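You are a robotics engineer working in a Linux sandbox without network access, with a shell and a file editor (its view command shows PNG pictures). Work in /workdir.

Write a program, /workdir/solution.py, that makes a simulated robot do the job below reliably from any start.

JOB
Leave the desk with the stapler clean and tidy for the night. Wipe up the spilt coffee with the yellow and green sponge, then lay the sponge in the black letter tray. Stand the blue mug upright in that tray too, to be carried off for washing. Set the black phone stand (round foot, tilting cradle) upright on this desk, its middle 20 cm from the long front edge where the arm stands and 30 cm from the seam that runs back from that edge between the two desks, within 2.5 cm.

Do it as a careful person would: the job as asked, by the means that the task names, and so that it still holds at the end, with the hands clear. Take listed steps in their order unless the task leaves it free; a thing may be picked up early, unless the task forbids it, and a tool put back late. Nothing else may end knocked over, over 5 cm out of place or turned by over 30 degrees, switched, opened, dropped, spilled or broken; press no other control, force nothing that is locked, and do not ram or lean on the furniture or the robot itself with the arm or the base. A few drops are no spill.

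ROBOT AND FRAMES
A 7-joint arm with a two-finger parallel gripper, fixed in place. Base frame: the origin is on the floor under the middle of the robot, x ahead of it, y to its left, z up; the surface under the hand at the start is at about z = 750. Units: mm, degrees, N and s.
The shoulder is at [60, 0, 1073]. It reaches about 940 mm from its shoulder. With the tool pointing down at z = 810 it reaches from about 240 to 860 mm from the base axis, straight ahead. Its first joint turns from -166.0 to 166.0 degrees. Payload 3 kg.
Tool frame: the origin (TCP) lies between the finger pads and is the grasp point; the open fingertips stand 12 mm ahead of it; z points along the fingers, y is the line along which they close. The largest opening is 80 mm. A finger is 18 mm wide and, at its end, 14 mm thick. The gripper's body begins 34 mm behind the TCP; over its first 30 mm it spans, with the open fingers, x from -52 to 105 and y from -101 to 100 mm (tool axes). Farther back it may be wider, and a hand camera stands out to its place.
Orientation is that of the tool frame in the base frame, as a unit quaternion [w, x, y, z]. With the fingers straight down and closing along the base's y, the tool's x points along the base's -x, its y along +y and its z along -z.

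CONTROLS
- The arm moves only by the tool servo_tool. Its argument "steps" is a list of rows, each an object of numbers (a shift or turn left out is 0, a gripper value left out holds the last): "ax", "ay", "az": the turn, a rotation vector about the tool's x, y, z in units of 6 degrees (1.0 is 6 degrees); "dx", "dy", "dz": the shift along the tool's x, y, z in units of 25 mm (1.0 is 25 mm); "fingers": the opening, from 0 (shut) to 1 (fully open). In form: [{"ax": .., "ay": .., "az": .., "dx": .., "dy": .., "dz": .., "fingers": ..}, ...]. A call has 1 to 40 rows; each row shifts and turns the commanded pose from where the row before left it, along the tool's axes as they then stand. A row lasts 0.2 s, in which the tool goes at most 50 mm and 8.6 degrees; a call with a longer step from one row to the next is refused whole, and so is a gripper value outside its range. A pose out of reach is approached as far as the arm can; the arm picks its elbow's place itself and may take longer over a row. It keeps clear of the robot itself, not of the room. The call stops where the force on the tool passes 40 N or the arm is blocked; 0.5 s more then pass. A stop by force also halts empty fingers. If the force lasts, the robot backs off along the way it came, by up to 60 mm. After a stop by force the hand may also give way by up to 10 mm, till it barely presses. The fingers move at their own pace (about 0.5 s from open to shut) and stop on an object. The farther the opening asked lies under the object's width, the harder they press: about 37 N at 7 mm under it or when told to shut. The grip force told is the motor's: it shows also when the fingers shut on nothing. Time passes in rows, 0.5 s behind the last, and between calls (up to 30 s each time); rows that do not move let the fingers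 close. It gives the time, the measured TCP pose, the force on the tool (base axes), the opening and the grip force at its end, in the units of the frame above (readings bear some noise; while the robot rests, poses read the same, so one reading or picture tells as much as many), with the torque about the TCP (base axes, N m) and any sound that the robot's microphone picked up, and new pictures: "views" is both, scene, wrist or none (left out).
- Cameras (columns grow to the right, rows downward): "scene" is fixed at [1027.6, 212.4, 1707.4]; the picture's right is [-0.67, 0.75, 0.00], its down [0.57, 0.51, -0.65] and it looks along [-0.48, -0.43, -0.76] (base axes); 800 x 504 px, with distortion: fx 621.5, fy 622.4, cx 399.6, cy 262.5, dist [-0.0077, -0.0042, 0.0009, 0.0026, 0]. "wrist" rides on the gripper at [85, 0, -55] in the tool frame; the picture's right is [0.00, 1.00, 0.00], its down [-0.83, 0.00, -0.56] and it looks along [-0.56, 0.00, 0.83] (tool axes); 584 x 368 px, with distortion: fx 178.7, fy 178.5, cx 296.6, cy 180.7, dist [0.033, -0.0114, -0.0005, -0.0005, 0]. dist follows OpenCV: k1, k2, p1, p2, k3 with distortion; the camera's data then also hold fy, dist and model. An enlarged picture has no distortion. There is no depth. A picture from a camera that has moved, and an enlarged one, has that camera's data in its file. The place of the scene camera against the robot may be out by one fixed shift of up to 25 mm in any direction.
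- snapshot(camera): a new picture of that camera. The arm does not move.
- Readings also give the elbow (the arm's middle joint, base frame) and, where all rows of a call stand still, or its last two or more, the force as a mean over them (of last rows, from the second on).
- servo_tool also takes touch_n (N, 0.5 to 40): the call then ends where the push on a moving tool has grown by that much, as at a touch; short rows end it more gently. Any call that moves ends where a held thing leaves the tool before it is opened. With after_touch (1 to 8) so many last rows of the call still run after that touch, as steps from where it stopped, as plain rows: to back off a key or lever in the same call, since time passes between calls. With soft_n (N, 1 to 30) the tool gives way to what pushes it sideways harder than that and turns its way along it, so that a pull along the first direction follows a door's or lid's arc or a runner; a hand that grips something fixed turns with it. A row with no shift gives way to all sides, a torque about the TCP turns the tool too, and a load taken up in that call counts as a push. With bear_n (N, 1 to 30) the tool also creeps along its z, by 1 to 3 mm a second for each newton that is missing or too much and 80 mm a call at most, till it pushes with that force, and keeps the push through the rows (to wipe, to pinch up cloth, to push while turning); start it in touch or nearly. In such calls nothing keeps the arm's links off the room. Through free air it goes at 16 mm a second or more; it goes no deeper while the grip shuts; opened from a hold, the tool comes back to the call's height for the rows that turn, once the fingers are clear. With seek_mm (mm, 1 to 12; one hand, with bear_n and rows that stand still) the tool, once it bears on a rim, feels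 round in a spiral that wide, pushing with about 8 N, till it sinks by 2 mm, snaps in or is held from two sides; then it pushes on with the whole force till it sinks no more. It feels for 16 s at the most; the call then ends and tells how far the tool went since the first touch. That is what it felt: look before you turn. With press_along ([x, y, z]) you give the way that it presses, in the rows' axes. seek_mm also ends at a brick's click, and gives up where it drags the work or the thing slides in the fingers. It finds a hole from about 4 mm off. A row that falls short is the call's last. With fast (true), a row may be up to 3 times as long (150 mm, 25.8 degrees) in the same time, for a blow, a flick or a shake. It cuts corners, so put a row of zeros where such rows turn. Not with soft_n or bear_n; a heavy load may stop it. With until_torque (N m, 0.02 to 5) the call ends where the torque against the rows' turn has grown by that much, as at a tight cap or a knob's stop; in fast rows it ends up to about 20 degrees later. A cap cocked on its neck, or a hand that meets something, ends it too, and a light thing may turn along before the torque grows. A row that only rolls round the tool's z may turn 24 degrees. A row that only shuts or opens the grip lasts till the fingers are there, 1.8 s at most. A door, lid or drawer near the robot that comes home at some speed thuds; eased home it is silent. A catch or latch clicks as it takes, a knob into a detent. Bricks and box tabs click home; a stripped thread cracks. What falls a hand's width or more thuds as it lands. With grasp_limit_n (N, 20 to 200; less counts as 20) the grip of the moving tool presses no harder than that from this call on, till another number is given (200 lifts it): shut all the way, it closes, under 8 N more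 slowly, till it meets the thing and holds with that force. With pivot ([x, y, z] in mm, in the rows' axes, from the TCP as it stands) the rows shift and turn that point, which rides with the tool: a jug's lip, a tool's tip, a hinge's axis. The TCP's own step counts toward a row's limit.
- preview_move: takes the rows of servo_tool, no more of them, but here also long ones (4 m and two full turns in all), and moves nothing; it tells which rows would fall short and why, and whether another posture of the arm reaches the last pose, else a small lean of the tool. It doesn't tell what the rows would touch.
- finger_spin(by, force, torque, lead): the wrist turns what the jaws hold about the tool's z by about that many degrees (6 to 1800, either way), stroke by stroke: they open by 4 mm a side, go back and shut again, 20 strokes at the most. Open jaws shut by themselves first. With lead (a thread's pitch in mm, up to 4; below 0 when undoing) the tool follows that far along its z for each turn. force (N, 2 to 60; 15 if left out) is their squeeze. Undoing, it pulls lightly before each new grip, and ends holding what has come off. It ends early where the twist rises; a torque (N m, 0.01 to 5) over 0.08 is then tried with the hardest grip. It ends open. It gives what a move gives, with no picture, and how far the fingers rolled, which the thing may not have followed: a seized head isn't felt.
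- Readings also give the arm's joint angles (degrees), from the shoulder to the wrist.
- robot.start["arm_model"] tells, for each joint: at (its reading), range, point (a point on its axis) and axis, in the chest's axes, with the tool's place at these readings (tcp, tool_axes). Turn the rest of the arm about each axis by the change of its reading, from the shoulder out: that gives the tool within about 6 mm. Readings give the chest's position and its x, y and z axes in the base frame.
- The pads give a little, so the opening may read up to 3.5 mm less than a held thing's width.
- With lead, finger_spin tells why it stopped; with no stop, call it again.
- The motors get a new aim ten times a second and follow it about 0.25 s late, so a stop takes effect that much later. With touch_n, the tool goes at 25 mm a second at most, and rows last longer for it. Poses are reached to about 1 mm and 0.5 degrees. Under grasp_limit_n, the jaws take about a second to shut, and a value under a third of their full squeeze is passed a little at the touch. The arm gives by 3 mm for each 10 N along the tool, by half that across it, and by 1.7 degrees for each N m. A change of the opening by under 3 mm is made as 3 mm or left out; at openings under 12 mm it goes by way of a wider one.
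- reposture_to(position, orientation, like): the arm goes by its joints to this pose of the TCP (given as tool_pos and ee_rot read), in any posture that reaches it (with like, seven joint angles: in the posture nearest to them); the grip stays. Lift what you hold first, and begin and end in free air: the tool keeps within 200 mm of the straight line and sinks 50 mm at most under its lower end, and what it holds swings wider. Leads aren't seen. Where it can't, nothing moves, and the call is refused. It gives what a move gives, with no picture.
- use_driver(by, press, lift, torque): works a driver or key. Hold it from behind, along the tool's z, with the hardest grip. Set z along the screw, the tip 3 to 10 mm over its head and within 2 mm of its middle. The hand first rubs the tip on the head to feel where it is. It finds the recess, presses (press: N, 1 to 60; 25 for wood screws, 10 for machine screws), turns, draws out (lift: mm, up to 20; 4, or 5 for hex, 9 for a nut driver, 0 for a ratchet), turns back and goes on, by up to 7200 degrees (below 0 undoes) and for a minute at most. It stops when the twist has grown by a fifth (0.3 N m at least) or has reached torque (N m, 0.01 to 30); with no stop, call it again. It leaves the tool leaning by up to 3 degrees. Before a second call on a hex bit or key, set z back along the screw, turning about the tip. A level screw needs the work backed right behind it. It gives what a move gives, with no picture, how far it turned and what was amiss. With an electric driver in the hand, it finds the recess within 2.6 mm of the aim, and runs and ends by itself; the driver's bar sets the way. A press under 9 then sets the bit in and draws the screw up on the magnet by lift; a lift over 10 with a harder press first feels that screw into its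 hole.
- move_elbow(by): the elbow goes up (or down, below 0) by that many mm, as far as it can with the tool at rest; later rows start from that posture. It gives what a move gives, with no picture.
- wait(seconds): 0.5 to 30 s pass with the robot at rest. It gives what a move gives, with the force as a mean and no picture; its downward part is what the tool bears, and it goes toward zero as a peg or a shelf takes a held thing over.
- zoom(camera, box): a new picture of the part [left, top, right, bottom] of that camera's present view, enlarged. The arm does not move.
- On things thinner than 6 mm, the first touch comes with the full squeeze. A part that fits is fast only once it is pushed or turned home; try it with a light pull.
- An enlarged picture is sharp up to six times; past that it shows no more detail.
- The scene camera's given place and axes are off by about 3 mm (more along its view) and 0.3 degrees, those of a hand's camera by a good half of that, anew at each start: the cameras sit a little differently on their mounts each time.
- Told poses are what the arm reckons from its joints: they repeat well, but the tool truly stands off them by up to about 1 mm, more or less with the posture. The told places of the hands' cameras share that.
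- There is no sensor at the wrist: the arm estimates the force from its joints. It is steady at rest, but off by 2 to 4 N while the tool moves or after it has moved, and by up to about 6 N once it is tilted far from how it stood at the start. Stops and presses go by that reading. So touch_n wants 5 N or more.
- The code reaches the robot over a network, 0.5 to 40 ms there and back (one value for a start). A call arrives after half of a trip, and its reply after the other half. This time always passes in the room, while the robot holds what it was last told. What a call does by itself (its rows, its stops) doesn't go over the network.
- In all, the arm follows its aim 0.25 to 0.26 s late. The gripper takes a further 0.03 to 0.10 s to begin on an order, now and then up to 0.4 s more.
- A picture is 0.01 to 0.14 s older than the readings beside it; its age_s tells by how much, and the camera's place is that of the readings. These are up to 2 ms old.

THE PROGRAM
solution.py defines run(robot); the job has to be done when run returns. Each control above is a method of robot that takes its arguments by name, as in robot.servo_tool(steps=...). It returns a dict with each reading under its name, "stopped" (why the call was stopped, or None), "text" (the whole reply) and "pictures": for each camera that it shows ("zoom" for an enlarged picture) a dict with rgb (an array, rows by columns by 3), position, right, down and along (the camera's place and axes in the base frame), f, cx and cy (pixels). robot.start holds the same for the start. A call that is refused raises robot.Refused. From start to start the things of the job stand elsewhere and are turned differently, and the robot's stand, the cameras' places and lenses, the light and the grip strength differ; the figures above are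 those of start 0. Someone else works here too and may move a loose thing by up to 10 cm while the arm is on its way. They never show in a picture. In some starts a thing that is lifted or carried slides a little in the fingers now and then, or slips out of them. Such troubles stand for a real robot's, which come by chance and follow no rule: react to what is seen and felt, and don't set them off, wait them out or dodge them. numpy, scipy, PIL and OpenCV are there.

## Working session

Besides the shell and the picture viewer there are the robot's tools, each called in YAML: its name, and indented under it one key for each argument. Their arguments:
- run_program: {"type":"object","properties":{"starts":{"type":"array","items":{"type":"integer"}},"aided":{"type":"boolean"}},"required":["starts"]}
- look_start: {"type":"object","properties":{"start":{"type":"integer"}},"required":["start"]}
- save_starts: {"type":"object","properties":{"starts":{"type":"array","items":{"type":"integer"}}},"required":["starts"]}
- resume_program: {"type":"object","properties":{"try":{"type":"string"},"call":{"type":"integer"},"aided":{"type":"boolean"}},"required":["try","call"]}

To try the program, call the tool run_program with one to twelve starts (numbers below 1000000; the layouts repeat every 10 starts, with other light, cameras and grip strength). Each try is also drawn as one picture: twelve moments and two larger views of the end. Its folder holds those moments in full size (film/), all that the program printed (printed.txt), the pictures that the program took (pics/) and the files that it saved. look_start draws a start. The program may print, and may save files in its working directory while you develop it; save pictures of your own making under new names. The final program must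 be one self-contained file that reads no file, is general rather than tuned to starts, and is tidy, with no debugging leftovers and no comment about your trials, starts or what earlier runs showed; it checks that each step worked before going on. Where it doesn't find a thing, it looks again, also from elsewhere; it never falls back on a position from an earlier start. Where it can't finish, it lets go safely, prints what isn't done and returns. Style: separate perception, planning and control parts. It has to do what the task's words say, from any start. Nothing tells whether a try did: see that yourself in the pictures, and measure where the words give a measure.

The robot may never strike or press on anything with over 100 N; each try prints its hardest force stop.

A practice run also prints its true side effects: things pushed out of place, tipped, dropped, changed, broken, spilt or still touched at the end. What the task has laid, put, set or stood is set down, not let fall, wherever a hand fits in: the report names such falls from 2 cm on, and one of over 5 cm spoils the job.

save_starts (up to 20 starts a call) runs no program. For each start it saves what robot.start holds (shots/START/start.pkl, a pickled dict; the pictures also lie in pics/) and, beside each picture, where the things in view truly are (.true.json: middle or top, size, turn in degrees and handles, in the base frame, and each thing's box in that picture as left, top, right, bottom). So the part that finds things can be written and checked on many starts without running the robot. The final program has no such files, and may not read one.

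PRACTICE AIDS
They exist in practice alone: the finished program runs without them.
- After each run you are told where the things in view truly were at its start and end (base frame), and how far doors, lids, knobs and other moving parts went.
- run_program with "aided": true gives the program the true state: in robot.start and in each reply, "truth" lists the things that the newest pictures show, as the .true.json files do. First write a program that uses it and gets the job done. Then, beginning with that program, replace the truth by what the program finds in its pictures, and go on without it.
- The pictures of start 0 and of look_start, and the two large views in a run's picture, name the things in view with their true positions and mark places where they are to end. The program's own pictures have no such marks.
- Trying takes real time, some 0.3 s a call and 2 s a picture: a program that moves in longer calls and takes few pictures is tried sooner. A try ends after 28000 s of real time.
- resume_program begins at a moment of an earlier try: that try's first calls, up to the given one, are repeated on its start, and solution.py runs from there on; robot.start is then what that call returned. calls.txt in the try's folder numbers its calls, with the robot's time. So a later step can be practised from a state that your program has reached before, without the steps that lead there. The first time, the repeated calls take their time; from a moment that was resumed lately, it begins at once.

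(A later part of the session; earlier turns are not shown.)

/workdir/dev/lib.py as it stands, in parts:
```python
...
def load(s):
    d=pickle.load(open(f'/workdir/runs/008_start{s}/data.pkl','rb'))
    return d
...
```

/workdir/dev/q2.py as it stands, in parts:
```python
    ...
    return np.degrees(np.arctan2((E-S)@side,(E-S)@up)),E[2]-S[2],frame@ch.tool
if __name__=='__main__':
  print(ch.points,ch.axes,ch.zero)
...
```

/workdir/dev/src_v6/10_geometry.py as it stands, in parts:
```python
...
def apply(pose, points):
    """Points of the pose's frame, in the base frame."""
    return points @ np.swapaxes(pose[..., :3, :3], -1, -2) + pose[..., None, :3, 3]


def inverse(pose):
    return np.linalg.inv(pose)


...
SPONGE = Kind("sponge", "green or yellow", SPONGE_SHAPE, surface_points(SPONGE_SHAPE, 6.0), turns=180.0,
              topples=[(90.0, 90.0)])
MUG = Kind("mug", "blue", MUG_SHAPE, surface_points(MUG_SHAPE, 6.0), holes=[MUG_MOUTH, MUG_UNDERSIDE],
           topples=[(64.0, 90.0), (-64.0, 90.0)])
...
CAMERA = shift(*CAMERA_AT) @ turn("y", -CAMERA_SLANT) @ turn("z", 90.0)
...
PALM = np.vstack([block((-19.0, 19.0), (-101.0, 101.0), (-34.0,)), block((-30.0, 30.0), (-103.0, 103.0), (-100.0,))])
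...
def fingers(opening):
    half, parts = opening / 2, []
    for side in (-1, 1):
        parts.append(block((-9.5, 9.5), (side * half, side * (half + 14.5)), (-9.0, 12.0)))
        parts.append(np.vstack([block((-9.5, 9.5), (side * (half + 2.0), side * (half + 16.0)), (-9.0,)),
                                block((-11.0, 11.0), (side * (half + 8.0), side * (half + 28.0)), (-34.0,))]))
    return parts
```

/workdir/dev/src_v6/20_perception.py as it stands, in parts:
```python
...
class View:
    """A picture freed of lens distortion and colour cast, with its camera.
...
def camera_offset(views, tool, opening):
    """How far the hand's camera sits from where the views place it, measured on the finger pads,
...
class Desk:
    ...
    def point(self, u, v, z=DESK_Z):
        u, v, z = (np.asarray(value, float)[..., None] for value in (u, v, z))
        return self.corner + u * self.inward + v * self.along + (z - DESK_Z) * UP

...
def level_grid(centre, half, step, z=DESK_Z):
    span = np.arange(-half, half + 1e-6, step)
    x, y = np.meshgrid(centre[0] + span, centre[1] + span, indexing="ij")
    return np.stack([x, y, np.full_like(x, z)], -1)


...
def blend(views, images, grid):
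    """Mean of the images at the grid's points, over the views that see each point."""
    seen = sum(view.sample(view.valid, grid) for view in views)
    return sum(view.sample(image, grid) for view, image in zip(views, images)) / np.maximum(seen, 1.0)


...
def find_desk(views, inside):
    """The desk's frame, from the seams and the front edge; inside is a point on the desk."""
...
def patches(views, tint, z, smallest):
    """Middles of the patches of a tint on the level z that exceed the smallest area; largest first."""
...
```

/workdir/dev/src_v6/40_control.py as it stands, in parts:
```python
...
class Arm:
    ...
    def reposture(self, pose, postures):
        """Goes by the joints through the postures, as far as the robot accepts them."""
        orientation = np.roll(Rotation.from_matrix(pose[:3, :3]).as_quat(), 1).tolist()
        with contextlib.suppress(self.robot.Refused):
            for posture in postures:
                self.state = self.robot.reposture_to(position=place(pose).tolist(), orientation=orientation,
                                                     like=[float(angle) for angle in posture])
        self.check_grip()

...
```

View /workdir/dev/t.png

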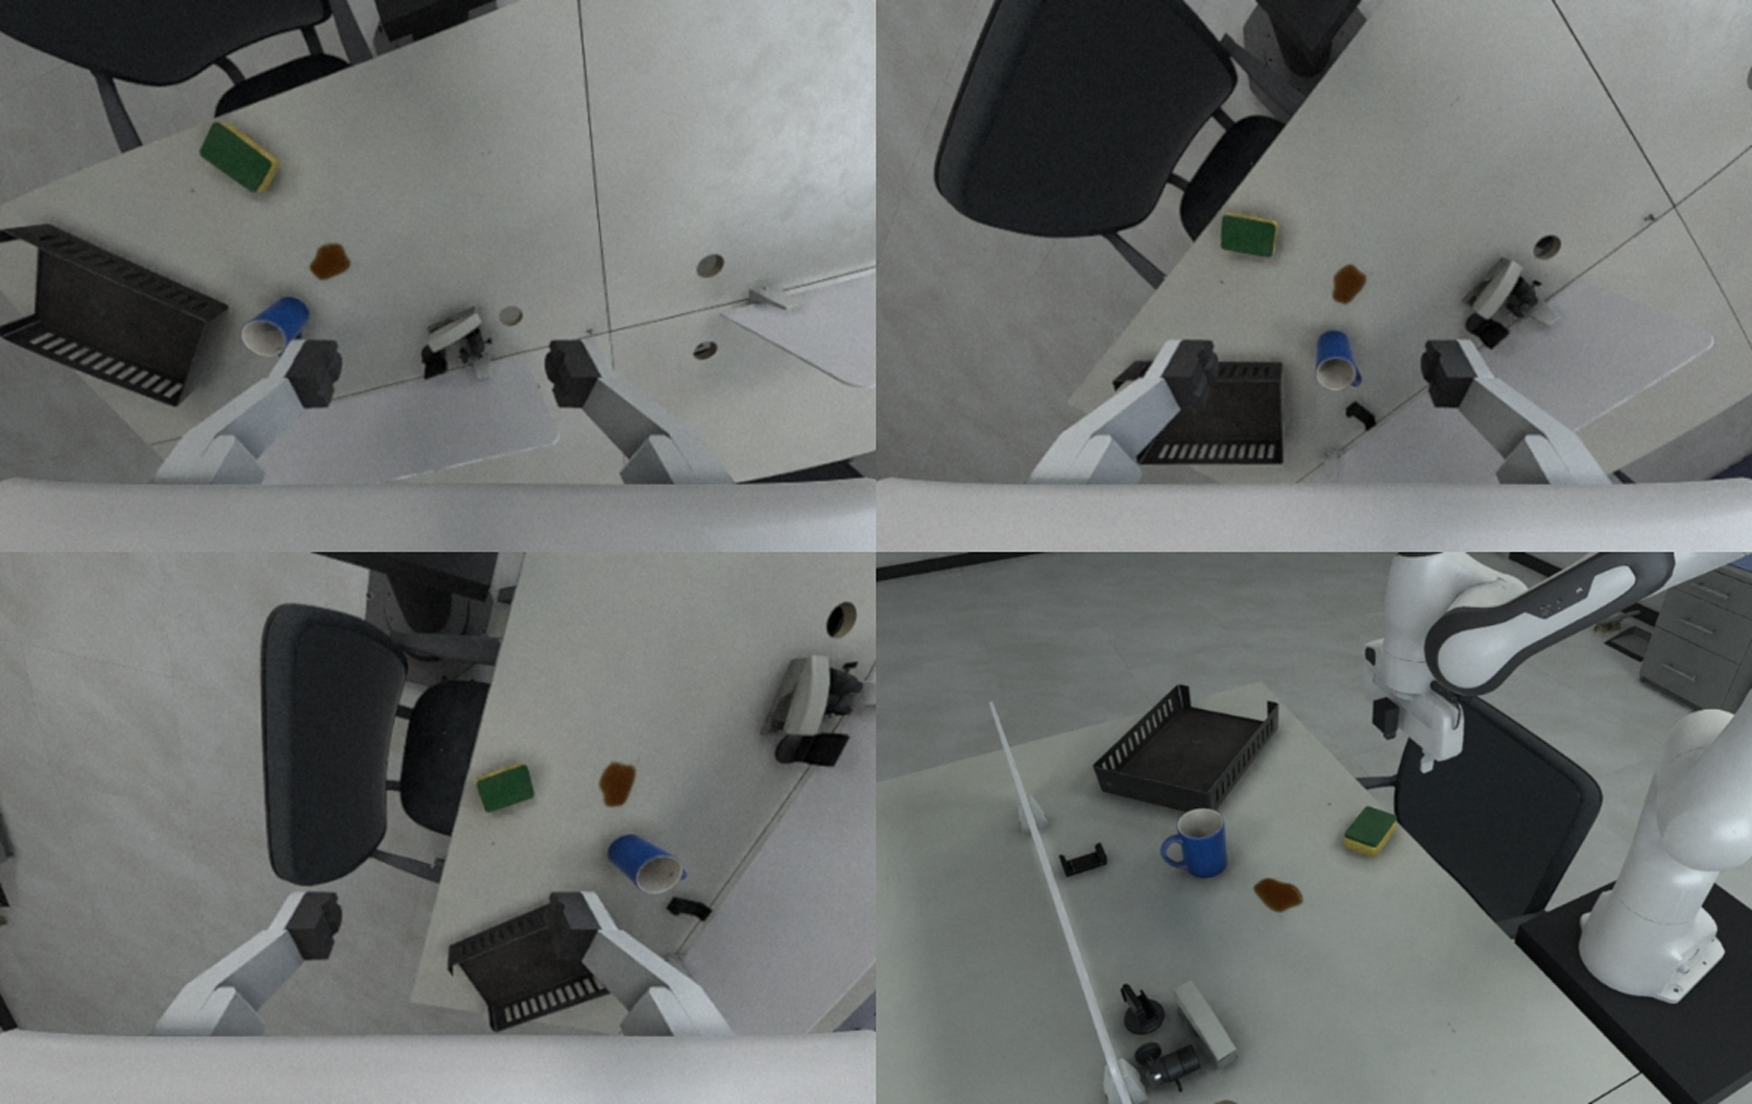

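```bash
cd /workdir/dev && cat > d1.py <<'E'
from lib import *
import json
def picload(f):
    p=json.load(open(f+'.json')); p['rgb']=cv2.imread(f+'.png')[:,:,::-1].copy(); return p
def toolof(p):
    C=np.eye(4); C[:3,:3]=np.array([p['right'],p['down'],p['along']]).T; C[:3,3]=p['position']
    return C@inverse(CAMERA)
def survey_views(run):
    fs=sorted(glob.glob(run+'/pics/*_wrist.png'))
    first_zoom=sorted(glob.glob(run+'/pics/*_zoom.png'))[0]
    fs=[f[:-4] for f in fs if f<first_zoom and not f.endswith('000_wrist.png')]
    ps=[picload(f) for f in fs]
    vs=[View(p,[apply(toolof(p),x) for x in [PALM]+fingers(80)]) for p in ps]
    off=camera_offset(vs,toolof(ps[-1]),80.)
    if off is not None:
        for v in vs: v.position=v.position+v.axes@off
    return vs,off
if __name__=='__main__':
  for r in sorted(glob.glob('/workdir/runs/034*')):
    vs,off=survey_views(r)
    inside=np.mean([patches(vs,k.tint,780,1500)[0] for k in (SPONGE,MUG)],0)
    d=find_desk(vs,inside)
    print(r[-3:],len(vs),off,d.corner,'%.2f %.1f'%(d.yaw,d.depth),d.point(200,300))
E
python3 d1.py
```

```text
180 3 [1.02 0.58 4.17] [297.89 199.8  750.  ] -0.04 612.2 [ 497.69 -100.34  750.  ]
181 3 [0.92 1.1  1.1 ] [-149.94  299.    750.  ] 89.99 615.0 [150.09 498.95 750.  ]
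182 3 [ 0.41 -0.38 -5.99] [248.54 199.5  750.  ] -0.12 611.9 [ 447.94 -100.9   750.  ]
183 3 [-0.08  1.62 -0.66] [-149.96  248.24  750.  ] 89.99 611.8 [150.07 448.2  750.  ]
184 3 [2.18 0.56 3.26] [197.39 149.83 750.  ] -0.05 610.7 [ 397.13 -150.34  750.  ]
185 3 [ 0.91 -0.07 -1.64] [-50.05 246.48 750.  ] 90.01 609.5 [249.91 446.54 750.  ]
186 3 [1.58 1.09 2.35] [-148.18  298.    750.  ] 90.04 609.9 [151.69 498.19 750.  ]
187 3 [ 0.68 -0.56 -2.27] [-98.78 246.05 750.  ] 90.18 609.6 [200.59 446.99 750.  ]
188 3 [-2.66  2.28  1.14] [195.53 150.54 750.  ] 0.16 608.1 [ 396.35 -148.91  750.  ]
189 3 [ 0.9   1.93 -0.8 ] [204.93 148.73 750.  ] -0.36 600.0 [ 403.06 -152.51  750.  ]
```

```bash
cd /workdir/dev && cat src/40_control.py; cat src/30_planning.py | sed -n 1,260p
```

```text
# ======================================================================================
# Control
# ======================================================================================

ROWS_PER_CALL = 40
ROW_SHIFT_UNIT, ROW_TURN_UNIT = 25.0, 6.0
SURE_TOUCH = 16.0
SAFE_TO_SWING = 1080.0


def rows_along(poses, longest, widest=7.5):
    """Servo rows from pose to pose, none longer than longest or turning by more than widest."""
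    rows = []
    for a, b in zip(poses, poses[1:]):
        way = a[:3, :3].T @ (place(b) - place(a))
        spin = Rotation.from_matrix(a[:3, :3].T @ b[:3, :3]).as_rotvec()
        size = max(np.linalg.norm(way) / longest, np.degrees(np.linalg.norm(spin)) / widest)
        count = int(np.ceil(size - 1e-3))
        for i in range(count):
            step = Rotation.from_rotvec(-spin * i / count).apply(way) / count / ROW_SHIFT_UNIT
            angles = np.degrees(spin) / count / ROW_TURN_UNIT
            rows.append(dict(zip(("dx", "dy", "dz", "ax", "ay", "az"), map(float, (*step, *angles)))))
    return rows


class Arm:
    """The robot's controls in terms of poses, and what its hand holds."""

    def __init__(self, robot):
        self.robot = robot
        self.state = robot.start
        self.chain = Chain(robot.start["arm_model"])
        self.load = None
        self.camera_offset, self.least_white = np.zeros(3), 1.0

    @property
    def tool(self):
        pose = shift(*np.array(self.state["tool_pos"], float))
        pose[:3, :3] = Rotation.from_quat(np.roll(self.state["ee_rot"], -1)).as_matrix()
        return pose

    @property
    def joints(self):
        return np.array(self.state["joint angles"], float)

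    @property
    def is_wound_up(self):
        """Whether the arm is left in a strained posture that easing has not got it out of."""
        return self.chain.strain(self.joints) > WOUND_UP

    @property
    def opening(self):
        return float(self.state["width"])

    @property
    def body(self):
        return body_points(self.opening, self.load)

    @property
    def is_gripping(self):
        return self.opening > 2.5 and self.state["finger_force"] > 4.0

    def call(self, control, **arguments):
        try:
            return getattr(self.robot, control)(**arguments)
        except self.robot.Refused as refusal:
            raise Setback(f"the robot refused a call: {refusal}") from refusal

    def servo(self, poses, step, **options):
        """Goes through the poses; tells why it stopped on the way, if it did."""
        rows = rows_along([self.tool, *poses], step)
        for first in range(0, len(rows), ROWS_PER_CALL):
            self.state = self.call("servo_tool", steps=rows[first:first + ROWS_PER_CALL], **options)
            stopped = self.state["stopped"]
            self.check_grip()
            if stopped:
                return stopped
        return None

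    def check_grip(self):
        """A slack grip may be a slide that the fingers catch again, so it is read a second time."""
        if self.load and not self.is_gripping:
            self.state = self.call("wait", seconds=0.7)
            if not self.is_gripping:
                raise Setback(f"the {self.load.kind.name} has slipped out of the fingers")

    def follow(self, poses, step=35.0):
        """Goes through the poses, and makes sure that it has arrived."""
        stopped = self.servo(poses, step)
        if not stopped and self.misses(poses[-1], 2.5, 1.0):
            self.ease(WORTH_EASING / 4)
            stopped = self.servo(poses[-1:], 10.0)
        if stopped or self.misses(poses[-1], 6.0, 3.0):
            raise Setback(stopped or "the arm fell short of its aim")

    def misses(self, pose, length, angle):
        return np.linalg.norm(place(self.tool) - place(pose)) > length or angle_between(self.tool, pose) > angle

    def sweep(self, route):
        """Follows a route through free air, by stages if the arm has to be eased on the way."""
        self.ease()
        while len(route):
            stage, route = np.split(route, [self.chain.easy_length(self.joints, route)])
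            self.follow(stage)
            self.ease()

    def reposture(self, pose, postures):
        """Goes by the joints through the postures, as far as the robot accepts them."""
        orientation = np.roll(Rotation.from_matrix(pose[:3, :3]).as_quat(), 1).tolist()
        with contextlib.suppress(self.robot.Refused):
            for posture in postures:
                self.state = self.robot.reposture_to(position=place(pose).tolist(), orientation=orientation,
                                                     like=[float(angle) for angle in posture])
        self.check_grip()

    def ease(self, least_gain=WORTH_EASING):
        """Brings the arm into an easier posture, while the tool stays in place."""
        self.reposture(self.tool, self.chain.easing(self.joints, least_gain))

    def unwind(self):
        """Swings the arm into its plain posture, if the hand is high enough for that to be safe."""
        if place(self.tool)[2] > SAFE_TO_SWING:
            pose = high_viewpoint(azimuth(self.tool))
            self.reposture(pose, [(azimuth(pose), -20.0, 0.0, 120.0, 0.0, 90.0, 0.0)])

    def rise(self, z, step=12.0):
        self.follow([moved(self.tool, max(z - place(self.tool)[2], 0.0) * UP)], step)

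    def feel_down(self, pose, force=5.0):
        """Sinks slowly toward a pose; tells whether it touched something first. The force reading
        wanders, so a touch well short of the pose counts only if it comes twice at one height."""
        for _ in range(4):
            if not self.servo([pose], 3.0, touch_n=force):
                return False
            touch = self.tool
            if place(touch)[2] - place(pose)[2] < SURE_TOUCH:
                return True
            self.servo([moved(touch, 4.0 * UP)], 4.0)
            if self.servo([moved(touch, -5.0 * UP)], 2.0, touch_n=force):
                return True
        return True

    def set_fingers(self, opening):
        self.state = self.call("servo_tool", steps=[{"fingers": opening / FULL_OPENING}])

    def view(self, picture):
        hand = [apply(self.tool, part) for part in [PALM] + fingers(self.opening)]
        return View(picture, hand, self.camera_offset, self.least_white)

    def look(self):
        """The hand camera's whole view."""
        return self.view(self.call("snapshot", camera="wrist")["pictures"]["wrist"])

    def look_closer(self, target, width):
        """An enlargement of the hand camera's view that shows this width round the target."""
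        lens = self.robot.start["pictures"]["wrist"]
        whole = np.array(np.shape(lens["rgb"])[1::-1])
        x, y, depth = apply(inverse(self.tool @ CAMERA), target[None])[0]
        size = whole * np.clip(width * lens["f"] / depth / whole[1], 0.25, 0.9)
        corner = np.clip(np.array([x, y]) * lens["f"] / depth + (lens["cx"], lens["cy"]) - size / 2, 0.0, whole - size)
        box = [int(value) for value in (*corner, *(corner + size))]
        return self.view(self.call("zoom", camera="wrist", box=box)["pictures"]["zoom"])

    def look_from_room(self):
        return View(self.call("snapshot", camera="scene")["pictures"]["scene"])


# ======================================================================================
# Planning
# ======================================================================================

LEAST_CLEARANCE = 2.0
TIGHT_CLEARANCE = 5.0
AMPLE_CLEARANCE = 20.0
TRAVEL_CLEARANCE = 22.0
CARRY_HEIGHT = 25.0
HIGHEST_RISE = 300.0
LONGEST_STRETCH = 714.0
WORTH_EASING, WORTH_A_STOP, WOUND_UP = 0.7, 1.3, 7.0   # levels of the joints' strain

# tool: the hand's pose in the thing's frame. hold: the thing's pose in the tool frame, once
# gripped. closed: the opening to ask for. width: what the opening should then read. depth: how
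# far the hand has to come in along the thing's own axis.
Grip = namedtuple("Grip", "tool hold opening closed width cost depth", defaults=[0.0])
Load = namedtuple("Load", "kind hold")


def azimuth(tool):
    return heading(place(tool) - SHOULDER)


def twist(tool):
    """The hand's yaw against the arm's direction, unwrapped as the last joint's range allows."""
    return wrap(heading(tool[..., :3, 1]) - 90.0 - azimuth(tool), -135.0)


def wrist_state(tool):
    """The arm's stretch and the wrist's bend and roll at these poses, with the forearm unturned."""
    x, y, z = np.moveaxis(apply(inverse(tool), SHOULDER[None])[..., 0, :], -1, 0)
    along, across = -z - WRIST_TO_TCP, np.hypot(x, y) - WRIST_OFFSET
    stretch = np.hypot(along, across)
    corner = np.arccos(np.clip((stretch ** 2 + FOREARM ** 2 - UPPER_ARM ** 2) / (2 * stretch * FOREARM), -1.0, 1.0))
    bend = np.degrees(np.arctan2(across, along) - corner) - FOREARM_CRANK
    return stretch, bend, twist(tool) + wrap(np.degrees(np.arctan2(y, x)) - twist(tool))


def in_arm_plane(tool):
    """The poses, turned about the wrist into the upright plane of the arm."""
    wrist = tool @ shift(0.0, 0.0, -WRIST_TO_TCP)
    outward = (tool[..., :3, 2] * direction(azimuth(wrist))).sum(-1)
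    tilt = np.degrees(np.arctan2(outward, -tool[..., 2, 2]))
    return tool_pose(place(wrist), azimuth(wrist), tilt) @ shift(0.0, 0.0, WRIST_TO_TCP)


def reach_margin(tool):
    """How far poses lie inside the arm's stretch and its wrist's ranges, roughly in mm."""
    stretch, bend, roll = wrist_state(tool)
    least_roll = -100.0 + 1.5 * np.maximum(35.0 - bend, 0.0)
    sideways = np.abs((tool[..., :3, 2] * direction(azimuth(tool) + 90.0)).sum(-1))
    return np.minimum.reduce([LONGEST_STRETCH - stretch, stretch - 240.0, 200.0 * (0.7 - sideways),
                              0.6 * (wrist_state(in_arm_plane(tool))[1] + 25.0),
                              2.0 * (roll - least_roll), 2.0 * (195.0 - roll)])


def desk_margin(tool, opening):
    """How well the hand keeps off the desk, as a clearance. The fingertips may come closer."""
    return np.minimum(lowest(tool, HAND_CORNERS) - DESK_Z, 3.0 * (lowest(tool, np.vstack(fingers(opening))) - DESK_Z))


class Chain:
    """The arm's joints, from the robot's own model of them. The servo moves them as little as it
    can, so over many moves it winds up the upper arm and the forearm unless they are eased."""

    def __init__(self, model):
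        self.zero, self.points, self.limits = (np.array(model[name], float) for name in ("at", "point", "range"))
        self.axes = model["axis"] / np.linalg.norm(model["axis"], axis=1, keepdims=True)
        self.tool = shift(*(SHOULDER[2] * UP + model["tcp"]))
        self.tool[:3, :3] = np.transpose(model["tool_axes"])
        self.points += SHOULDER[2] * UP

    def forward(self, joints):
        """The tool's pose and its Jacobian, with lengths in forearms."""
        spins = shift(*self.points.T)
        spins[:, :3, :3] = Rotation.from_rotvec(self.axes * (joints - self.zero)[:, None], degrees=True).as_matrix()
        frames = np.array(list(itertools.accumulate(spins @ shift(*-self.points.T), np.matmul)))
        tool, points = frames[-1] @ self.tool, apply(frames, self.points[:, None])[:, 0]
        axes = np.einsum("nij,nj->ni", frames[:, :3, :3], self.axes)
        return tool, np.hstack([np.cross(axes, place(tool) - points) / FOREARM, axes]).T

    def reaching(self, joints, aim):
        """The joints as the servo leaves them at a nearby pose."""
        for _ in range(3):
            tool, jacobian = self.forward(joints)
            spin = Rotation.from_matrix(aim[:3, :3] @ tool[:3, :3].T).as_rotvec()
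            error = np.r_[(place(aim) - place(tool)) / FOREARM, spin]
            joints = joints + np.degrees(jacobian.T @ np.linalg.solve(jacobian @ jacobian.T + 4e-4 * np.eye(6), error))
        return joints

    def strain(self, joints):
        """Grows as the upper arm and the forearm turn, and as any joint nears the end of its range."""
        slack = np.minimum(joints - self.limits[:, 0], self.limits[:, 1] - joints)
        return ((joints[[2, 4]] / (32.0, 55.0)) ** 2).sum() + (np.maximum(2.5 - slack / 10.0, 0.0) ** 2).sum()

    def easing(self, joints, least_gain):
        """Postures, close to each other, that keep the tool in place and lead to the least strain.
        There are none if too little is to be gained."""
        aim, postures = self.forward(joints)[0], [joints]
        while self.strain(joints) > least_gain and len(postures) < 60:
            free = 4.0 * np.linalg.svd(self.forward(postures[-1])[1])[2][-1]
            posture = self.reaching(min(postures[-1] + free, postures[-1] - free, key=self.strain), aim)
            if self.strain(posture) > self.strain(postures[-1]) - 0.02:
                break
            postures.append(posture)
        return postures[:0:-5][::-1] if self.strain(joints) - self.strain(postures[-1]) > least_gain else []

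    def easy_length(self, joints, route):
        """How many poses of a route the servo can go through before the arm should be eased."""
        for count, pose in enumerate(route, 1):
            joints = self.reaching(joints, pose)
            if self.easing(joints, WORTH_A_STOP):
                return count
        return len(route)


@functools.lru_cache(maxsize=None)
def finger_points(opening):
    return surface_points(fingers(opening), 6.0)


def body_points(opening, load=None):
    """Points over the hand and what it holds, in the tool frame."""
    held = [apply(load.hold, load.kind.points)] if load else []
    return np.vstack([HAND_POINTS, finger_points(round(opening))] + held)


class Room:
    """The desk and what is on it: the poses of the job's things, points on the spill and on
    all other things, and the middles of those that look like the phone stand."""

    def __init__(self, desk):
        self.desk = desk
        self.things = {}
        self.spill = self.clutter = self.lookalikes = np.empty((0, 3))

    def map_clutter(self, points, centre):
        """Renews the clutter round centre from the raised points that belong to no thing of the
        job and are no mere specks, filled in down to the desk."""
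        points = points[self.desk.holds(points, 10.0) & (cKDTree(self.others(None)).query(points)[0] > 11.0)]
        points = points[cKDTree(points).query_ball_point(points, 10.0, return_length=True) >= 20]
        kept = self.clutter[np.linalg.norm((self.clutter - centre)[:, :2], axis=1) > 100.0]
        points = np.vstack([kept] + [points - depth * UP for depth in np.arange(0.0, 100.0, 6.0)])
        points = points[points[:, 2] > DESK_Z]
        self.clutter = points[np.unique(np.round(points / 3.0), axis=0, return_index=True)[1]]

    def is_cluttered(self, point):
        return bool((np.linalg.norm((self.clutter - point)[:, :2], axis=1) < 80.0).any())

    def share_covered(self, points):
        """The share of the points that things of the job stand on or close by."""
        return (cKDTree(self.others(None)).query(points)[0] < 35.0).mean()

    def in_tray(self, points):
        return TRAY in self.things and bool((tray_gap(self.things[TRAY], np.atleast_2d(points)) > -3.0).all())

    def level_under(self, point):
        return DESK_Z + TRAY_FLOOR * self.in_tray(point)

    def others(self, kind):
        """Points on all things of the job but this one."""
        return np.vstack([np.empty((0, 3))]
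                         + [apply(pose, other.points) for other, pose in self.things.items() if other is not kind])

    def parts_of_others(self, kind):
        return [apply(pose, part) for other, pose in self.things.items() if other is not kind for part in other.parts]

    def solids(self, without):
        return np.vstack([self.clutter, self.others(without)])

    def gauge(self, body, without=None):
        """A function that gives the clearance of a body (tool frame) at a stack of tool poses."""
        solid = self.solids(without)
        tree, top = cKDTree(solid), solid[:, 2].max(initial=DESK_Z)

        def clearance(tools):
            points = apply(tools, body)
            u, z = self.desk.uv(points)[0], points[..., 2]
            partition = np.maximum(self.desk.depth - PARTITION_BEFORE_SEAM - u, z - DESK_Z - PARTITION_HEIGHT)
            chairs = np.maximum(u + CHAIRS_FROM_EDGE, z - CHAIRS_TOP)
            gaps = np.minimum(np.minimum(partition, chairs), 2.0 * AMPLE_CLEARANCE)
            low = z < top + 1.5 * AMPLE_CLEARANCE
            gaps[low] = np.minimum(gaps[low], tree.query(points[low], distance_upper_bound=1.5 * AMPLE_CLEARANCE)[0])
            return gaps.min(-1)

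        return clearance


def comfort(clearance, reach):
    """Worth of a pose by its margins; minus infinity where one of them is too small."""
    worth = (2.0 * np.minimum(clearance, AMPLE_CLEARANCE) + 0.5 * np.minimum(reach, 30.0)
             - 10.0 * np.maximum(TIGHT_CLEARANCE - clearance, 0.0))
    return np.where((clearance >= LEAST_CLEARANCE) & (reach >= 0.0), worth, -np.inf)


def best_first(options):
    """The possible ones among (worth, option) pairs, sorted."""
    return sorted((pair for pair in options if pair[0] > -np.inf), key=lambda pair: -pair[0])


# ---- Paths -----------------------------------------------------------------------------

def between(start, end, step=15.0):
    """Tool poses along a straight line, bent where it would come too near the robot or go too far from it."""
    swing = wrap(azimuth(end) - azimuth(start))
    yaw_change = swing + twist(end) - twist(start)
    tilt_change = tilt_of(end) - tilt_of(start)
    length = max(np.linalg.norm(place(end) - place(start)), 3.5 * np.hypot(yaw_change, tilt_change))
    share = np.linspace(0.0, 1.0, int(length / step) + 2)
    points = place(start) + share[:, None] * (place(end) - place(start))
    radius = np.linalg.norm((points - SHOULDER)[:, :2], axis=1)
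    least = min(radius[0], radius[-1], 380.0)
    points[:, :2] = SHOULDER[:2] + (points - SHOULDER)[:, :2] * np.maximum(least / radius, 1.0)[:, None]
    tools = tool_pose(points, azimuth(start) + twist(start) + share * yaw_change, tilt_of(start) + share * tilt_change)
    stretch = wrist_state(tools)[0]
    excess = np.maximum(stretch - max(stretch[0], stretch[-1], LONGEST_STRETCH - 20.0), 0.0)
    return moved(tools, -excess[:, None] * direction(azimuth(tools)))


def way_worth(start, end):
    """What speaks against the way between two poses, by its reach; minus infinity if the arm cannot go it."""
    reach = np.minimum(reach_margin(between(moved(start, 50.0 * UP), moved(end, 50.0 * UP), 40.0)), 30.0)
    return 0.5 * (reach.min() - reach[[0, -1]].min()) if reach.min() > -5.0 else -np.inf


def through(poses, step=15.0):
    return np.concatenate([poses[0][None]] + [between(a, b, step)[1:] for a, b in zip(poses, poses[1:])])


def cheapest_path(points, weights):
    """Cells of the cheapest way over a grid, from the middle of its first row to that of its last."""
    cells = np.indices(weights.shape).reshape(2, -1).T
    points, costs = points.reshape(-1, 3), weights.ravel()
    a, b = cKDTree(cells).query_pairs(1.5, output_type="ndarray").T
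    lengths = (np.linalg.norm(points[a] - points[b], axis=1) + 1.0) * (costs[a] + costs[b])
    first = weights.shape[1] // 2
    _, before = dijkstra(csr_matrix((lengths, (a, b)), (len(cells),) * 2), False, first, True)
    path = [len(cells) - 1 - first]
    while path[-1] != first:
        path.append(before[path[-1]])
    return tuple(cells[path[::-1]].T)


def thinned(poses, brisk):
    """The poses less every second one where the way runs straight and is to be gone briskly."""
    bends = np.linalg.norm(np.diff(place(poses)[:, :2], 2, axis=0), axis=1)
    return np.delete(poses, 1 + 2 * np.flatnonzero((brisk[1:-1] & (bends < 4.0))[::2]), 0)


def plan_route(room, start, end, opening, load):
    """Poses from start to end that clear everything on the way, or None. The empty hand rises
    over what is in its way. A load is taken round it where that is not too far, and else is
    kept high no longer than need be."""
    body, ends = body_points(opening, load), np.array([start, end])
    clearance = room.gauge(body)
    at_ends = np.clip(clearance(ends) - 2.0, 0.0, 9.0)
```

```bash
cd /workdir/dev && sed -n 260,528p src/30_planning.py
```

```text
    def backed_off(tool):
        points = apply(tool, body)
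        depth = room.desk.uv(points[points[:, 2] < DESK_Z + PARTITION_HEIGHT + 10.0])[0].max(initial=0.0)
        return moved(tool, -max(depth + 45.0 - room.desk.depth, 0.0) * room.desk.inward)

    line, asides = through([start, backed_off(start), backed_off(end), end]), np.zeros((1, 1))
    if load:
        level = max(lowest(ends, body).min(), DESK_Z + CARRY_HEIGHT)
        line = moved(line, (level - lowest(line, body))[:, None] * UP)
        asides = np.arange(-150.0, 151.0, 15.0)[:, None]
    grid = shift(*(asides * direction(heading(place(end) - place(start)) + 90.0)).T) @ line[:, None]
    from_ends = np.linalg.norm(place(grid)[:, :, None] - place(ends), axis=-1)
    needed = np.minimum((at_ends + (0.15 if load else 0.4) * from_ends).min(-1), TRAVEL_CLEARANCE)
    rises, gaps = np.zeros(needed.shape), clearance(grid)
    while (blocked := (gaps < needed) & (rises <= HIGHEST_RISE)).any():
        rises[blocked] += 10.0
        gaps[blocked] = clearance(moved(grid[blocked], rises[blocked, None] * UP))
    unsafe = (reach_margin(moved(grid, rises[..., None] * UP)) < -3.0) | ~room.desk.holds(place(grid), 50.0)
    tightness = np.maximum(1.5 * AMPLE_CLEARANCE - gaps, 0.0)
    path = cheapest_path(place(grid), 1.0 + rises / 8.0 + tightness / 4.0 + np.abs(asides.T) / 1000.0 + 30.0 * unsafe)
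    poses, rise = grid[path], rises[path]
    if rise.max() > HIGHEST_RISE:
        return None
    rise[[0, -1]] = np.maximum(rise[[0, -1]], place(ends)[:, 2] - place(poses[[0, -1]])[:, 2])
    steps_apart = np.abs(np.arange(len(rise))[:, None] - np.arange(len(rise)))
    rise = (rise - 20.0 * np.maximum(steps_apart - 1, 0)).max(1)
    poses = thinned(moved(poses, rise[:, None] * UP), rise > (20.0 if load else -1.0))
    return np.concatenate([start[None], poses, end[None]])


def high_viewpoint(facing):
    """A tool pose from which the hand's camera overlooks the room in this direction."""
    facing = np.clip(facing, -150.0, 150.0)
    return tool_pose(SHOULDER + 400.0 * direction(facing) + 110.0 * UP, facing, -13.0)


def plan_viewpoint(room, target, height, body, side=0.0, back=0.0, aim=10.0):
    """A tool pose from which the hand's camera looks at the target from this height, as nearly
    from above as can be but for the offsets side and back; aim turns the camera past it."""
    facing = heading(target - SHOULDER)
    further, swing, lift = combinations(np.arange(-150.0, 420.0, 15.0), (0.0, -25.0, 25.0), (0.0, 12.0))
    camera = target + height * UP - (back + further)[:, None] * direction(facing) + side * direction(facing + 90.0)
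    ahead = ((target - camera) * direction(facing + swing)).sum(1)
    tilt = np.clip(np.degrees(np.arctan2(ahead, height)) - CAMERA_SLANT + aim, -20.0, 15.0) + lift
    tools = tool_pose(camera, facing + swing, tilt) @ shift(*-CAMERA_AT)
    clearance = room.gauge(body)
    return next((tool for tool in tools[np.argsort(np.abs(further) + np.abs(swing) + 3.0 * lift)]
                 if reach_margin(tool) > 8.0 and clearance(tool) > TRAVEL_CLEARANCE), None)


# ---- Grasps ----------------------------------------------------------------------------

def sponge_grips():
    """Across its width, squeezed only as far as it needs, or else across its thickness."""
    for yaw, tilt in itertools.product((0.0, 180.0), (0.0, -8.0, 8.0, -16.0, 16.0, -24.0, 24.0)):
        tool = tool_pose((0.0, 0.0, 22.0 + 0.1 * abs(tilt)), yaw, tilt)
        for own_turn, width in (((0.0, 0.0), 28.0), ((90.0, 90.0), 16.0), ((90.0, -90.0), 16.0)):
            turned = inverse(SPONGE.tipped(*own_turn)) @ tool
            yield Grip(turned, inverse(turned), FULL_OPENING, width - 3.0, width, 0.4 * abs(tilt))


def mug_grips():
    """By the wall, one finger inside and away from the handle. If it lies, also across its body."""
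    tilts = np.array([10.0, 18.0, 25.0, 32.0, 40.0, 47.0])
    for angle, side, tilt in itertools.product(np.arange(60.0, 301.0, 15.0), (-90.0, 90.0), np.r_[0.0, tilts, -tilts]):
        height = MUG_HEIGHT - 22.0 + 0.25 * abs(tilt) + 0.4 * max(abs(tilt) - 32.0, 0.0)
        tool = tool_pose((MUG_RADIUS - 2.0) * direction(angle) + height * UP, angle + side, tilt)
        cost = 0.3 * abs(tilt) + 0.7 * max(abs(tilt) - 32.0, 0.0) + 3.0 * abs(np.sin(np.radians(angle)))
        yield Grip(tool, inverse(tool), 36.0, 0.0, 6.0, cost, depth=40.0)
    for (under, _), yaw in itertools.product(MUG.topples, (0.0, 180.0)):
        tool = inverse(MUG.tipped(under, 90.0)) @ tool_pose((0.0, 0.0, MUG_RADIUS + 9.0), yaw, 0.0)
        yield Grip(tool, inverse(tool), FULL_OPENING, 0.0, 2 * MUG_RADIUS - 1.0, 30.0)


def stand_grips():
    """By the cradle's plate. Fingers that close askew of its faces turn it square to them;
    fingers that close nearly along it take it by its edges. If it lies, from the side that is up."""
    for yaw, tilt, z, short in itertools.product(np.arange(0.0, 360.0, 4.0), (0, 12, 18, 22, 26, 30, 35, 40, 45, 50),
                                                 (53.0, 57.0, 61.0), (0.0, 6.0)):
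        skew = abs(wrap(2.0 * yaw) / 2.0)
        cost = 0.1 * tilt + 0.8 * (z - 53.0) + 0.4 * short
        tool = tool_pose(np.array([0.0, STAND_PLATE_Y, z]) - short * direction(yaw), yaw, tilt)
        if skew <= 56.0:
            square = 180.0 * round(yaw / 180.0)
            held = tool_pose(np.array([0.0, STAND_PLATE_Y, z]) - short * direction(square), square, tilt)
            yield Grip(tool, inverse(held), 36.0 + 12.0 * (skew // 16.0), 0.0, 9.0, cost + 0.18 * skew)
        elif skew >= 68.0:
            tool = moved(tool, (0.0, 3.0, 0.0))
            yield Grip(tool, inverse(tool), 74.0, 0.0, 51.0, cost + 5.0 + 0.4 * (90.0 - skew) + 0.6 * short)
    for yaw, tilt in itertools.product((0.0, 180.0), np.r_[-140:-49:6, 50:141:6]):
        tool = tool_pose((0.0, STAND_PLATE_Y, 53.0), yaw, tilt)
        yield Grip(tool, inverse(tool), 36.0, 0.0, 9.0, 20.0)
        for y in (-1.0, 2.0, 11.0, 14.0):
            tool = tool_pose((0.0, y, 46.0), yaw + 90.0, tilt)
            yield Grip(tool, inverse(tool), 74.0, 0.0, 50.0, 20.0 + abs(y - 11.0))


@functools.lru_cache(maxsize=None)
def grips_of(kind):
    return list({SPONGE: sponge_grips, MUG: mug_grips, STAND: stand_grips}[kind]())


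def hover_over(kind, pose, tool):
    """The tool raised till its fingertips are well above the thing."""
    top = apply(pose, kind.corners)[:, 2].max()
    return moved(tool, (top + 45.0 - place(tool)[..., 2:]) * UP)


def rank_grips(room, kind, failed):
    """(worth, grip) for the grips that the hand has room and reach for, best first. Grips like
    those that have failed count for less."""
    pose, grips = room.things[kind], grips_of(kind)
    exact = pose @ np.array([grip.tool for grip in grips])
    tools, askew = levelled(exact), np.degrees(np.arcsin(np.abs(exact[:, 2, 1]).clip(0.0, 1.0)))
    entries = moved(tools, np.outer([grip.depth for grip in grips], pose[:3, 2]))
    reach = np.minimum(reach_margin(tools), reach_margin(hover_over(kind, pose, entries)))
    usable = (reach >= 0.0) & (askew < 20.0) & (np.abs(tilt_of(tools)) < 60.0)
    gauges = {opening: room.gauge(body_points(opening), kind) for opening in {grip.opening for grip in grips}}
    ranked = []
    for index in np.flatnonzero(usable):
        grip = grips[index]
        way_in = np.array([entries[index], tools[index]]) if grip.depth else tools[index]
        worth = comfort(np.minimum(gauges[grip.opening](way_in), desk_margin(way_in, grip.opening)).min(), reach[index])
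        repeats = sum(angle_between(grip.tool, other.tool) < 10.0 for other in failed)
        ranked.append((worth - grip.cost - askew[index] - 12.0 * repeats, grip))
    own = cKDTree(kind.points)
    for worth, grip in best_first(ranked):
        if own.query(apply(grip.tool, HAND_POINTS))[0].min() > 2.0 * LEAST_CLEARANCE:
            yield worth, grip


def plan_lift(room, load, opening, tool):
    """Tool poses that lift the load, edging it away from whatever stands close beside it."""
    asides = np.vstack([np.zeros(3), 9.0 * direction(np.arange(0.0, 360.0, 20.0))])
    offsets = asides[:, None] + np.array([2.0, 14.0, CARRY_HEIGHT])[:, None] * UP
    lifts = shift(*np.moveaxis(offsets, -1, 0)) @ tool
    hand_gap, load_gap = (room.gauge(body, load.kind)(lifts).min(-1)
                          for body in (body_points(opening), apply(load.hold, load.kind.points)))
    worth = np.minimum(hand_gap, 15.0) + np.minimum(load_gap, 12.0) - 0.2 * np.linalg.norm(asides, axis=1)
    return lifts[np.argmax(np.where(reach_margin(lifts).min(-1) > -3.0, worth, -np.inf))][[0, -1]]


# ---- Places ----------------------------------------------------------------------------

# Poses for a thing to be set down in, and what speaks against each.
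Places = namedtuple("Places", "poses cost")


def tray_gap(tray, points):
    """Distance of points inside the tray from its nearest wall."""
    local = np.abs(apply(inverse(tray), points))
    return np.minimum(TRAY_HALF_X - local[..., 0], TRAY_HALF_Y - local[..., 1]) - TRAY_WALL


def tray_places(room, kind):
    """On the tray's floor. The sponge leaves the mug a place within reach."""
    tray = room.things[TRAY]
    x, y, yaw = combinations(np.arange(-72.0, 73.0, 12.0), np.arange(-120.0, 121.0, 15.0), np.arange(0.0, 360.0, 15.0))
    poses = tray @ standing(x, y, TRAY_FLOOR, yaw)
    outline = apply(poses, kind.corners[ConvexHull(kind.corners[:, :2]).vertices])
    gap = tray_gap(tray, outline).min(-1)
    cost = 0.5 * np.maximum(25.0 - gap, 0.0)
    if kind is SPONGE:
        free = place(poses[(yaw == 0.0) & (tray_gap(tray, place(poses)) > MUG_RADIUS + 18.0)])
        beyond = np.abs(apply(inverse(poses), free)[..., :2]) - (SPONGE_LENGTH / 2, SPONGE_WIDTH / 2)
        left_over = np.linalg.norm(np.maximum(beyond, 0.0), axis=-1) > MUG_RADIUS + 25.0
        nearest = np.where(left_over, np.linalg.norm((free - SHOULDER)[:, :2], axis=1), 2000.0).min(1)
        cost += 0.4 * np.maximum(nearest - 800.0, 0.0)
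    usable = (gap > 12.0) & room.desk.holds(place(poses), 50.0)
    return Places(poses[usable], cost[usable])


def final_places(room, kind):
    """Where a thing belongs. The phone stand may face any way."""
    if kind is not STAND:
        return tray_places(room, kind)
    yaws = np.arange(0.0, 360.0, 10.0)
    return Places(standing(*room.desk.point(GOAL_FROM_EDGE, GOAL_FROM_SEAM), yaws), np.zeros(len(yaws)))


def spare_places(room, kind, rests):
    """On the open, dry desk, in any of these attitudes. The more upright, the better; what lies
    should point away from the robot, which is how the hand can best raise it."""
    spots = room.desk.point(*combinations(np.arange(80.0, 421.0, 40.0), np.arange(80.0, DESK_LENGTH - 79.0, 40.0)))
    goal = room.desk.point(GOAL_FROM_EDGE, GOAL_FROM_SEAM)
    for taken, margin in ((room.solids(kind), 125.0), (room.spill, 60.0), (goal[None], 120.0 * (kind is not STAND))):
        spots = spots[cKDTree(taken).query(spots)[0] >= margin]
    frames = standing(*spots.T[..., None], np.arange(0.0, 360.0, 20.0)).reshape(-1, 1, 4, 4)
    poses = (frames @ kind.centred(np.array(rests))).reshape(-1, 4, 4)
    lean, radius = lean_of(poses), np.linalg.norm((place(poses) - SHOULDER)[:, :2], axis=1)
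    astray = np.abs(wrap(heading(poses[:, :3, 2]) - azimuth(poses)))
    lying_cost = 18.0 + 0.6 * astray + 0.2 * np.abs(radius - 480.0)
    return Places(poses, np.where(lean > 30.0, lying_cost, 0.6 * lean + 0.06 * np.abs(radius - 520.0)))


def stopovers(room, kind, pose):
    """Choices of places for a thing that cannot go where it belongs in one move: upright, or
    leaning so little that it settles upright; else just as it is now."""
    leans = [kind.tipped(side, angle) for side in range(0, 360, 90) for angle in (12.0, 24.0) if kind is STAND]
    yield spare_places(room, kind, [np.eye(4)] + leans)
    if lean_of(pose) > 30.0:
        yield spare_places(room, kind, [pose])


def plan_release(room, load, opening, places, start, count=40):
    """The worth and the tool pose of the best of the places for setting the load down, or None."""
    exact = places.poses @ inverse(load.hold)
    tools = levelled(exact)
    reach = np.minimum(reach_margin(tools), reach_margin(moved(tools, 90.0 * UP)))
    margin = np.where(np.abs(exact[:, 2, 1]) < 0.3, desk_margin(tools, opening), 0.0)
    cost = (places.cost + 100.0 * np.abs(exact[:, 2, 1])
            + 0.03 * np.abs(twist(tools) - twist(start)) + 0.02 * distance(tools, start))
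    hope = comfort(margin, reach) - cost
    order = np.argsort(-hope)[:min(np.isfinite(hope).sum(), 12 * count)]
    clearance = room.gauge(body_points(opening, load), load.kind)
    ranked = []
    for batch in (order[i:i + count] for i in range(0, len(order), count)):
        gaps = clearance(tools[batch])
        ranked += zip(comfort(np.minimum(gaps, margin[batch]), reach[batch]) - cost[batch], tools[batch])
        if gaps.max() > 12.0:
            break
    plans = []
    for worth, tool in best_first(ranked)[:count]:
        if plans and plans[0][0] > worth - 1.0:
            break
        plans = best_first(plans + [(worth + way_worth(start, tool), tool)])
    return plans[0] if plans else None


def plan_transfer(room, kind, failed):
    """The best grip for taking a thing where it belongs, or else to a stopover; with those places
    and whether they are the final ones. None if there is no such grip."""
    pose = room.things[kind]
    grips = list(itertools.islice(rank_grips(room, kind, failed), 150))
    for stage, places in enumerate(itertools.chain([final_places(room, kind)], stopovers(room, kind, pose))):
        plans = []
        for worth, grip in grips:
            if len(plans) >= 16 or (len(plans) >= 5 and max(total for total, _ in plans) > worth + 45.0):
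                break
            start = levelled(pose @ grip.tool)
            release = plan_release(room, Load(kind, grip.hold), grip.opening, places, start)
            if release:
                plans.append((worth + release[0] - 0.02 * abs(twist(start) - 45.0), grip))
        if plans:
            return best_first(plans)[0][1], places, stage == 0
    return None


# ---- Wiping ----------------------------------------------------------------------------

def plan_wipe(room, load, opening, start):
    """Tool poses at the turns of one round of strokes over the spill, or None."""
    clearance = room.gauge(body_points(opening, load), SPONGE)
    plans = []
    for yaw, overrun in zip(*combinations(np.arange(0.0, 360.0, 15.0), (25.0, 10.0, -10.0))):
        frame = standing(*room.spill.mean(0), yaw)
        local = apply(inverse(frame), room.spill)
        low, high = local.min(0), local.max(0)
        inset = min(16.0, (high[1] - low[1]) / 2)
        lanes = np.linspace(low[1] + inset, high[1] - inset, int((high[1] - low[1] - 2 * inset) / 22.0) + 2)
        ends = (low[0] - overrun, high[0] + overrun, low[0] - overrun)
        x, y = np.array([(end, lane) for lane in lanes for end in ends]).T
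        tools = frame @ shift(x, y, 0.0) @ inverse(load.hold)
        reach = reach_margin(tools).min()
        if reach >= 0.0 and room.desk.holds(place(tools), 20.0).all():
            worth = comfort(clearance(through(tools, 30.0)).min(), reach) + way_worth(start, tools[0])
            plans.append((worth + 0.3 * overrun - 0.02 * abs(twist(tools[0]) - 45.0) - len(lanes), tools))
    return next((tools for _, tools in best_first(plans)), None)
```

```bash
cd /workdir/dev && cat > d2.py <<'E'
from d1 import *
import matplotlib
E
cat > d2.py <<'E'
from d1 import *
vs,off=survey_views('/workdir/runs/034_start189')
sc=View(picload('/workdir/runs/034_start189/pics/002_scene'))
inside=np.mean([p for k in (SPONGE,MUG) for p in patches([sc],k.tint,780,1500)[:1]],0)
d=find_desk(vs,inside); print(inside,d.corner,d.yaw,d.depth,d.point(200,300))
# top-down mosaic
grid=level_grid((400,-100),500,1.)
im=blend(vs,[v.grey for v in vs],grid)
im=cv2.cvtColor(np.clip(im*1.3,0,255).astype(np.uint8),cv2.COLOR_GRAY2BGR)
def px(p): return (int(p[1]+600),int(p[0]+100))
cv2.line(im,px(d.point(0,-200)),px(d.point(0,900)),(0,0,255),1)
cv2.drawMarker(im,px((200,150)),(0,255,0),0,20)
cv2.imwrite('t.png',im)
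E
python3 d2.py
```

```text
[ 408.03 -449.85  780.  ] [223.45 148.87 750.  ] -0.2911414641833404 581.308856626375 [ 421.92 -152.15  750.  ]
```

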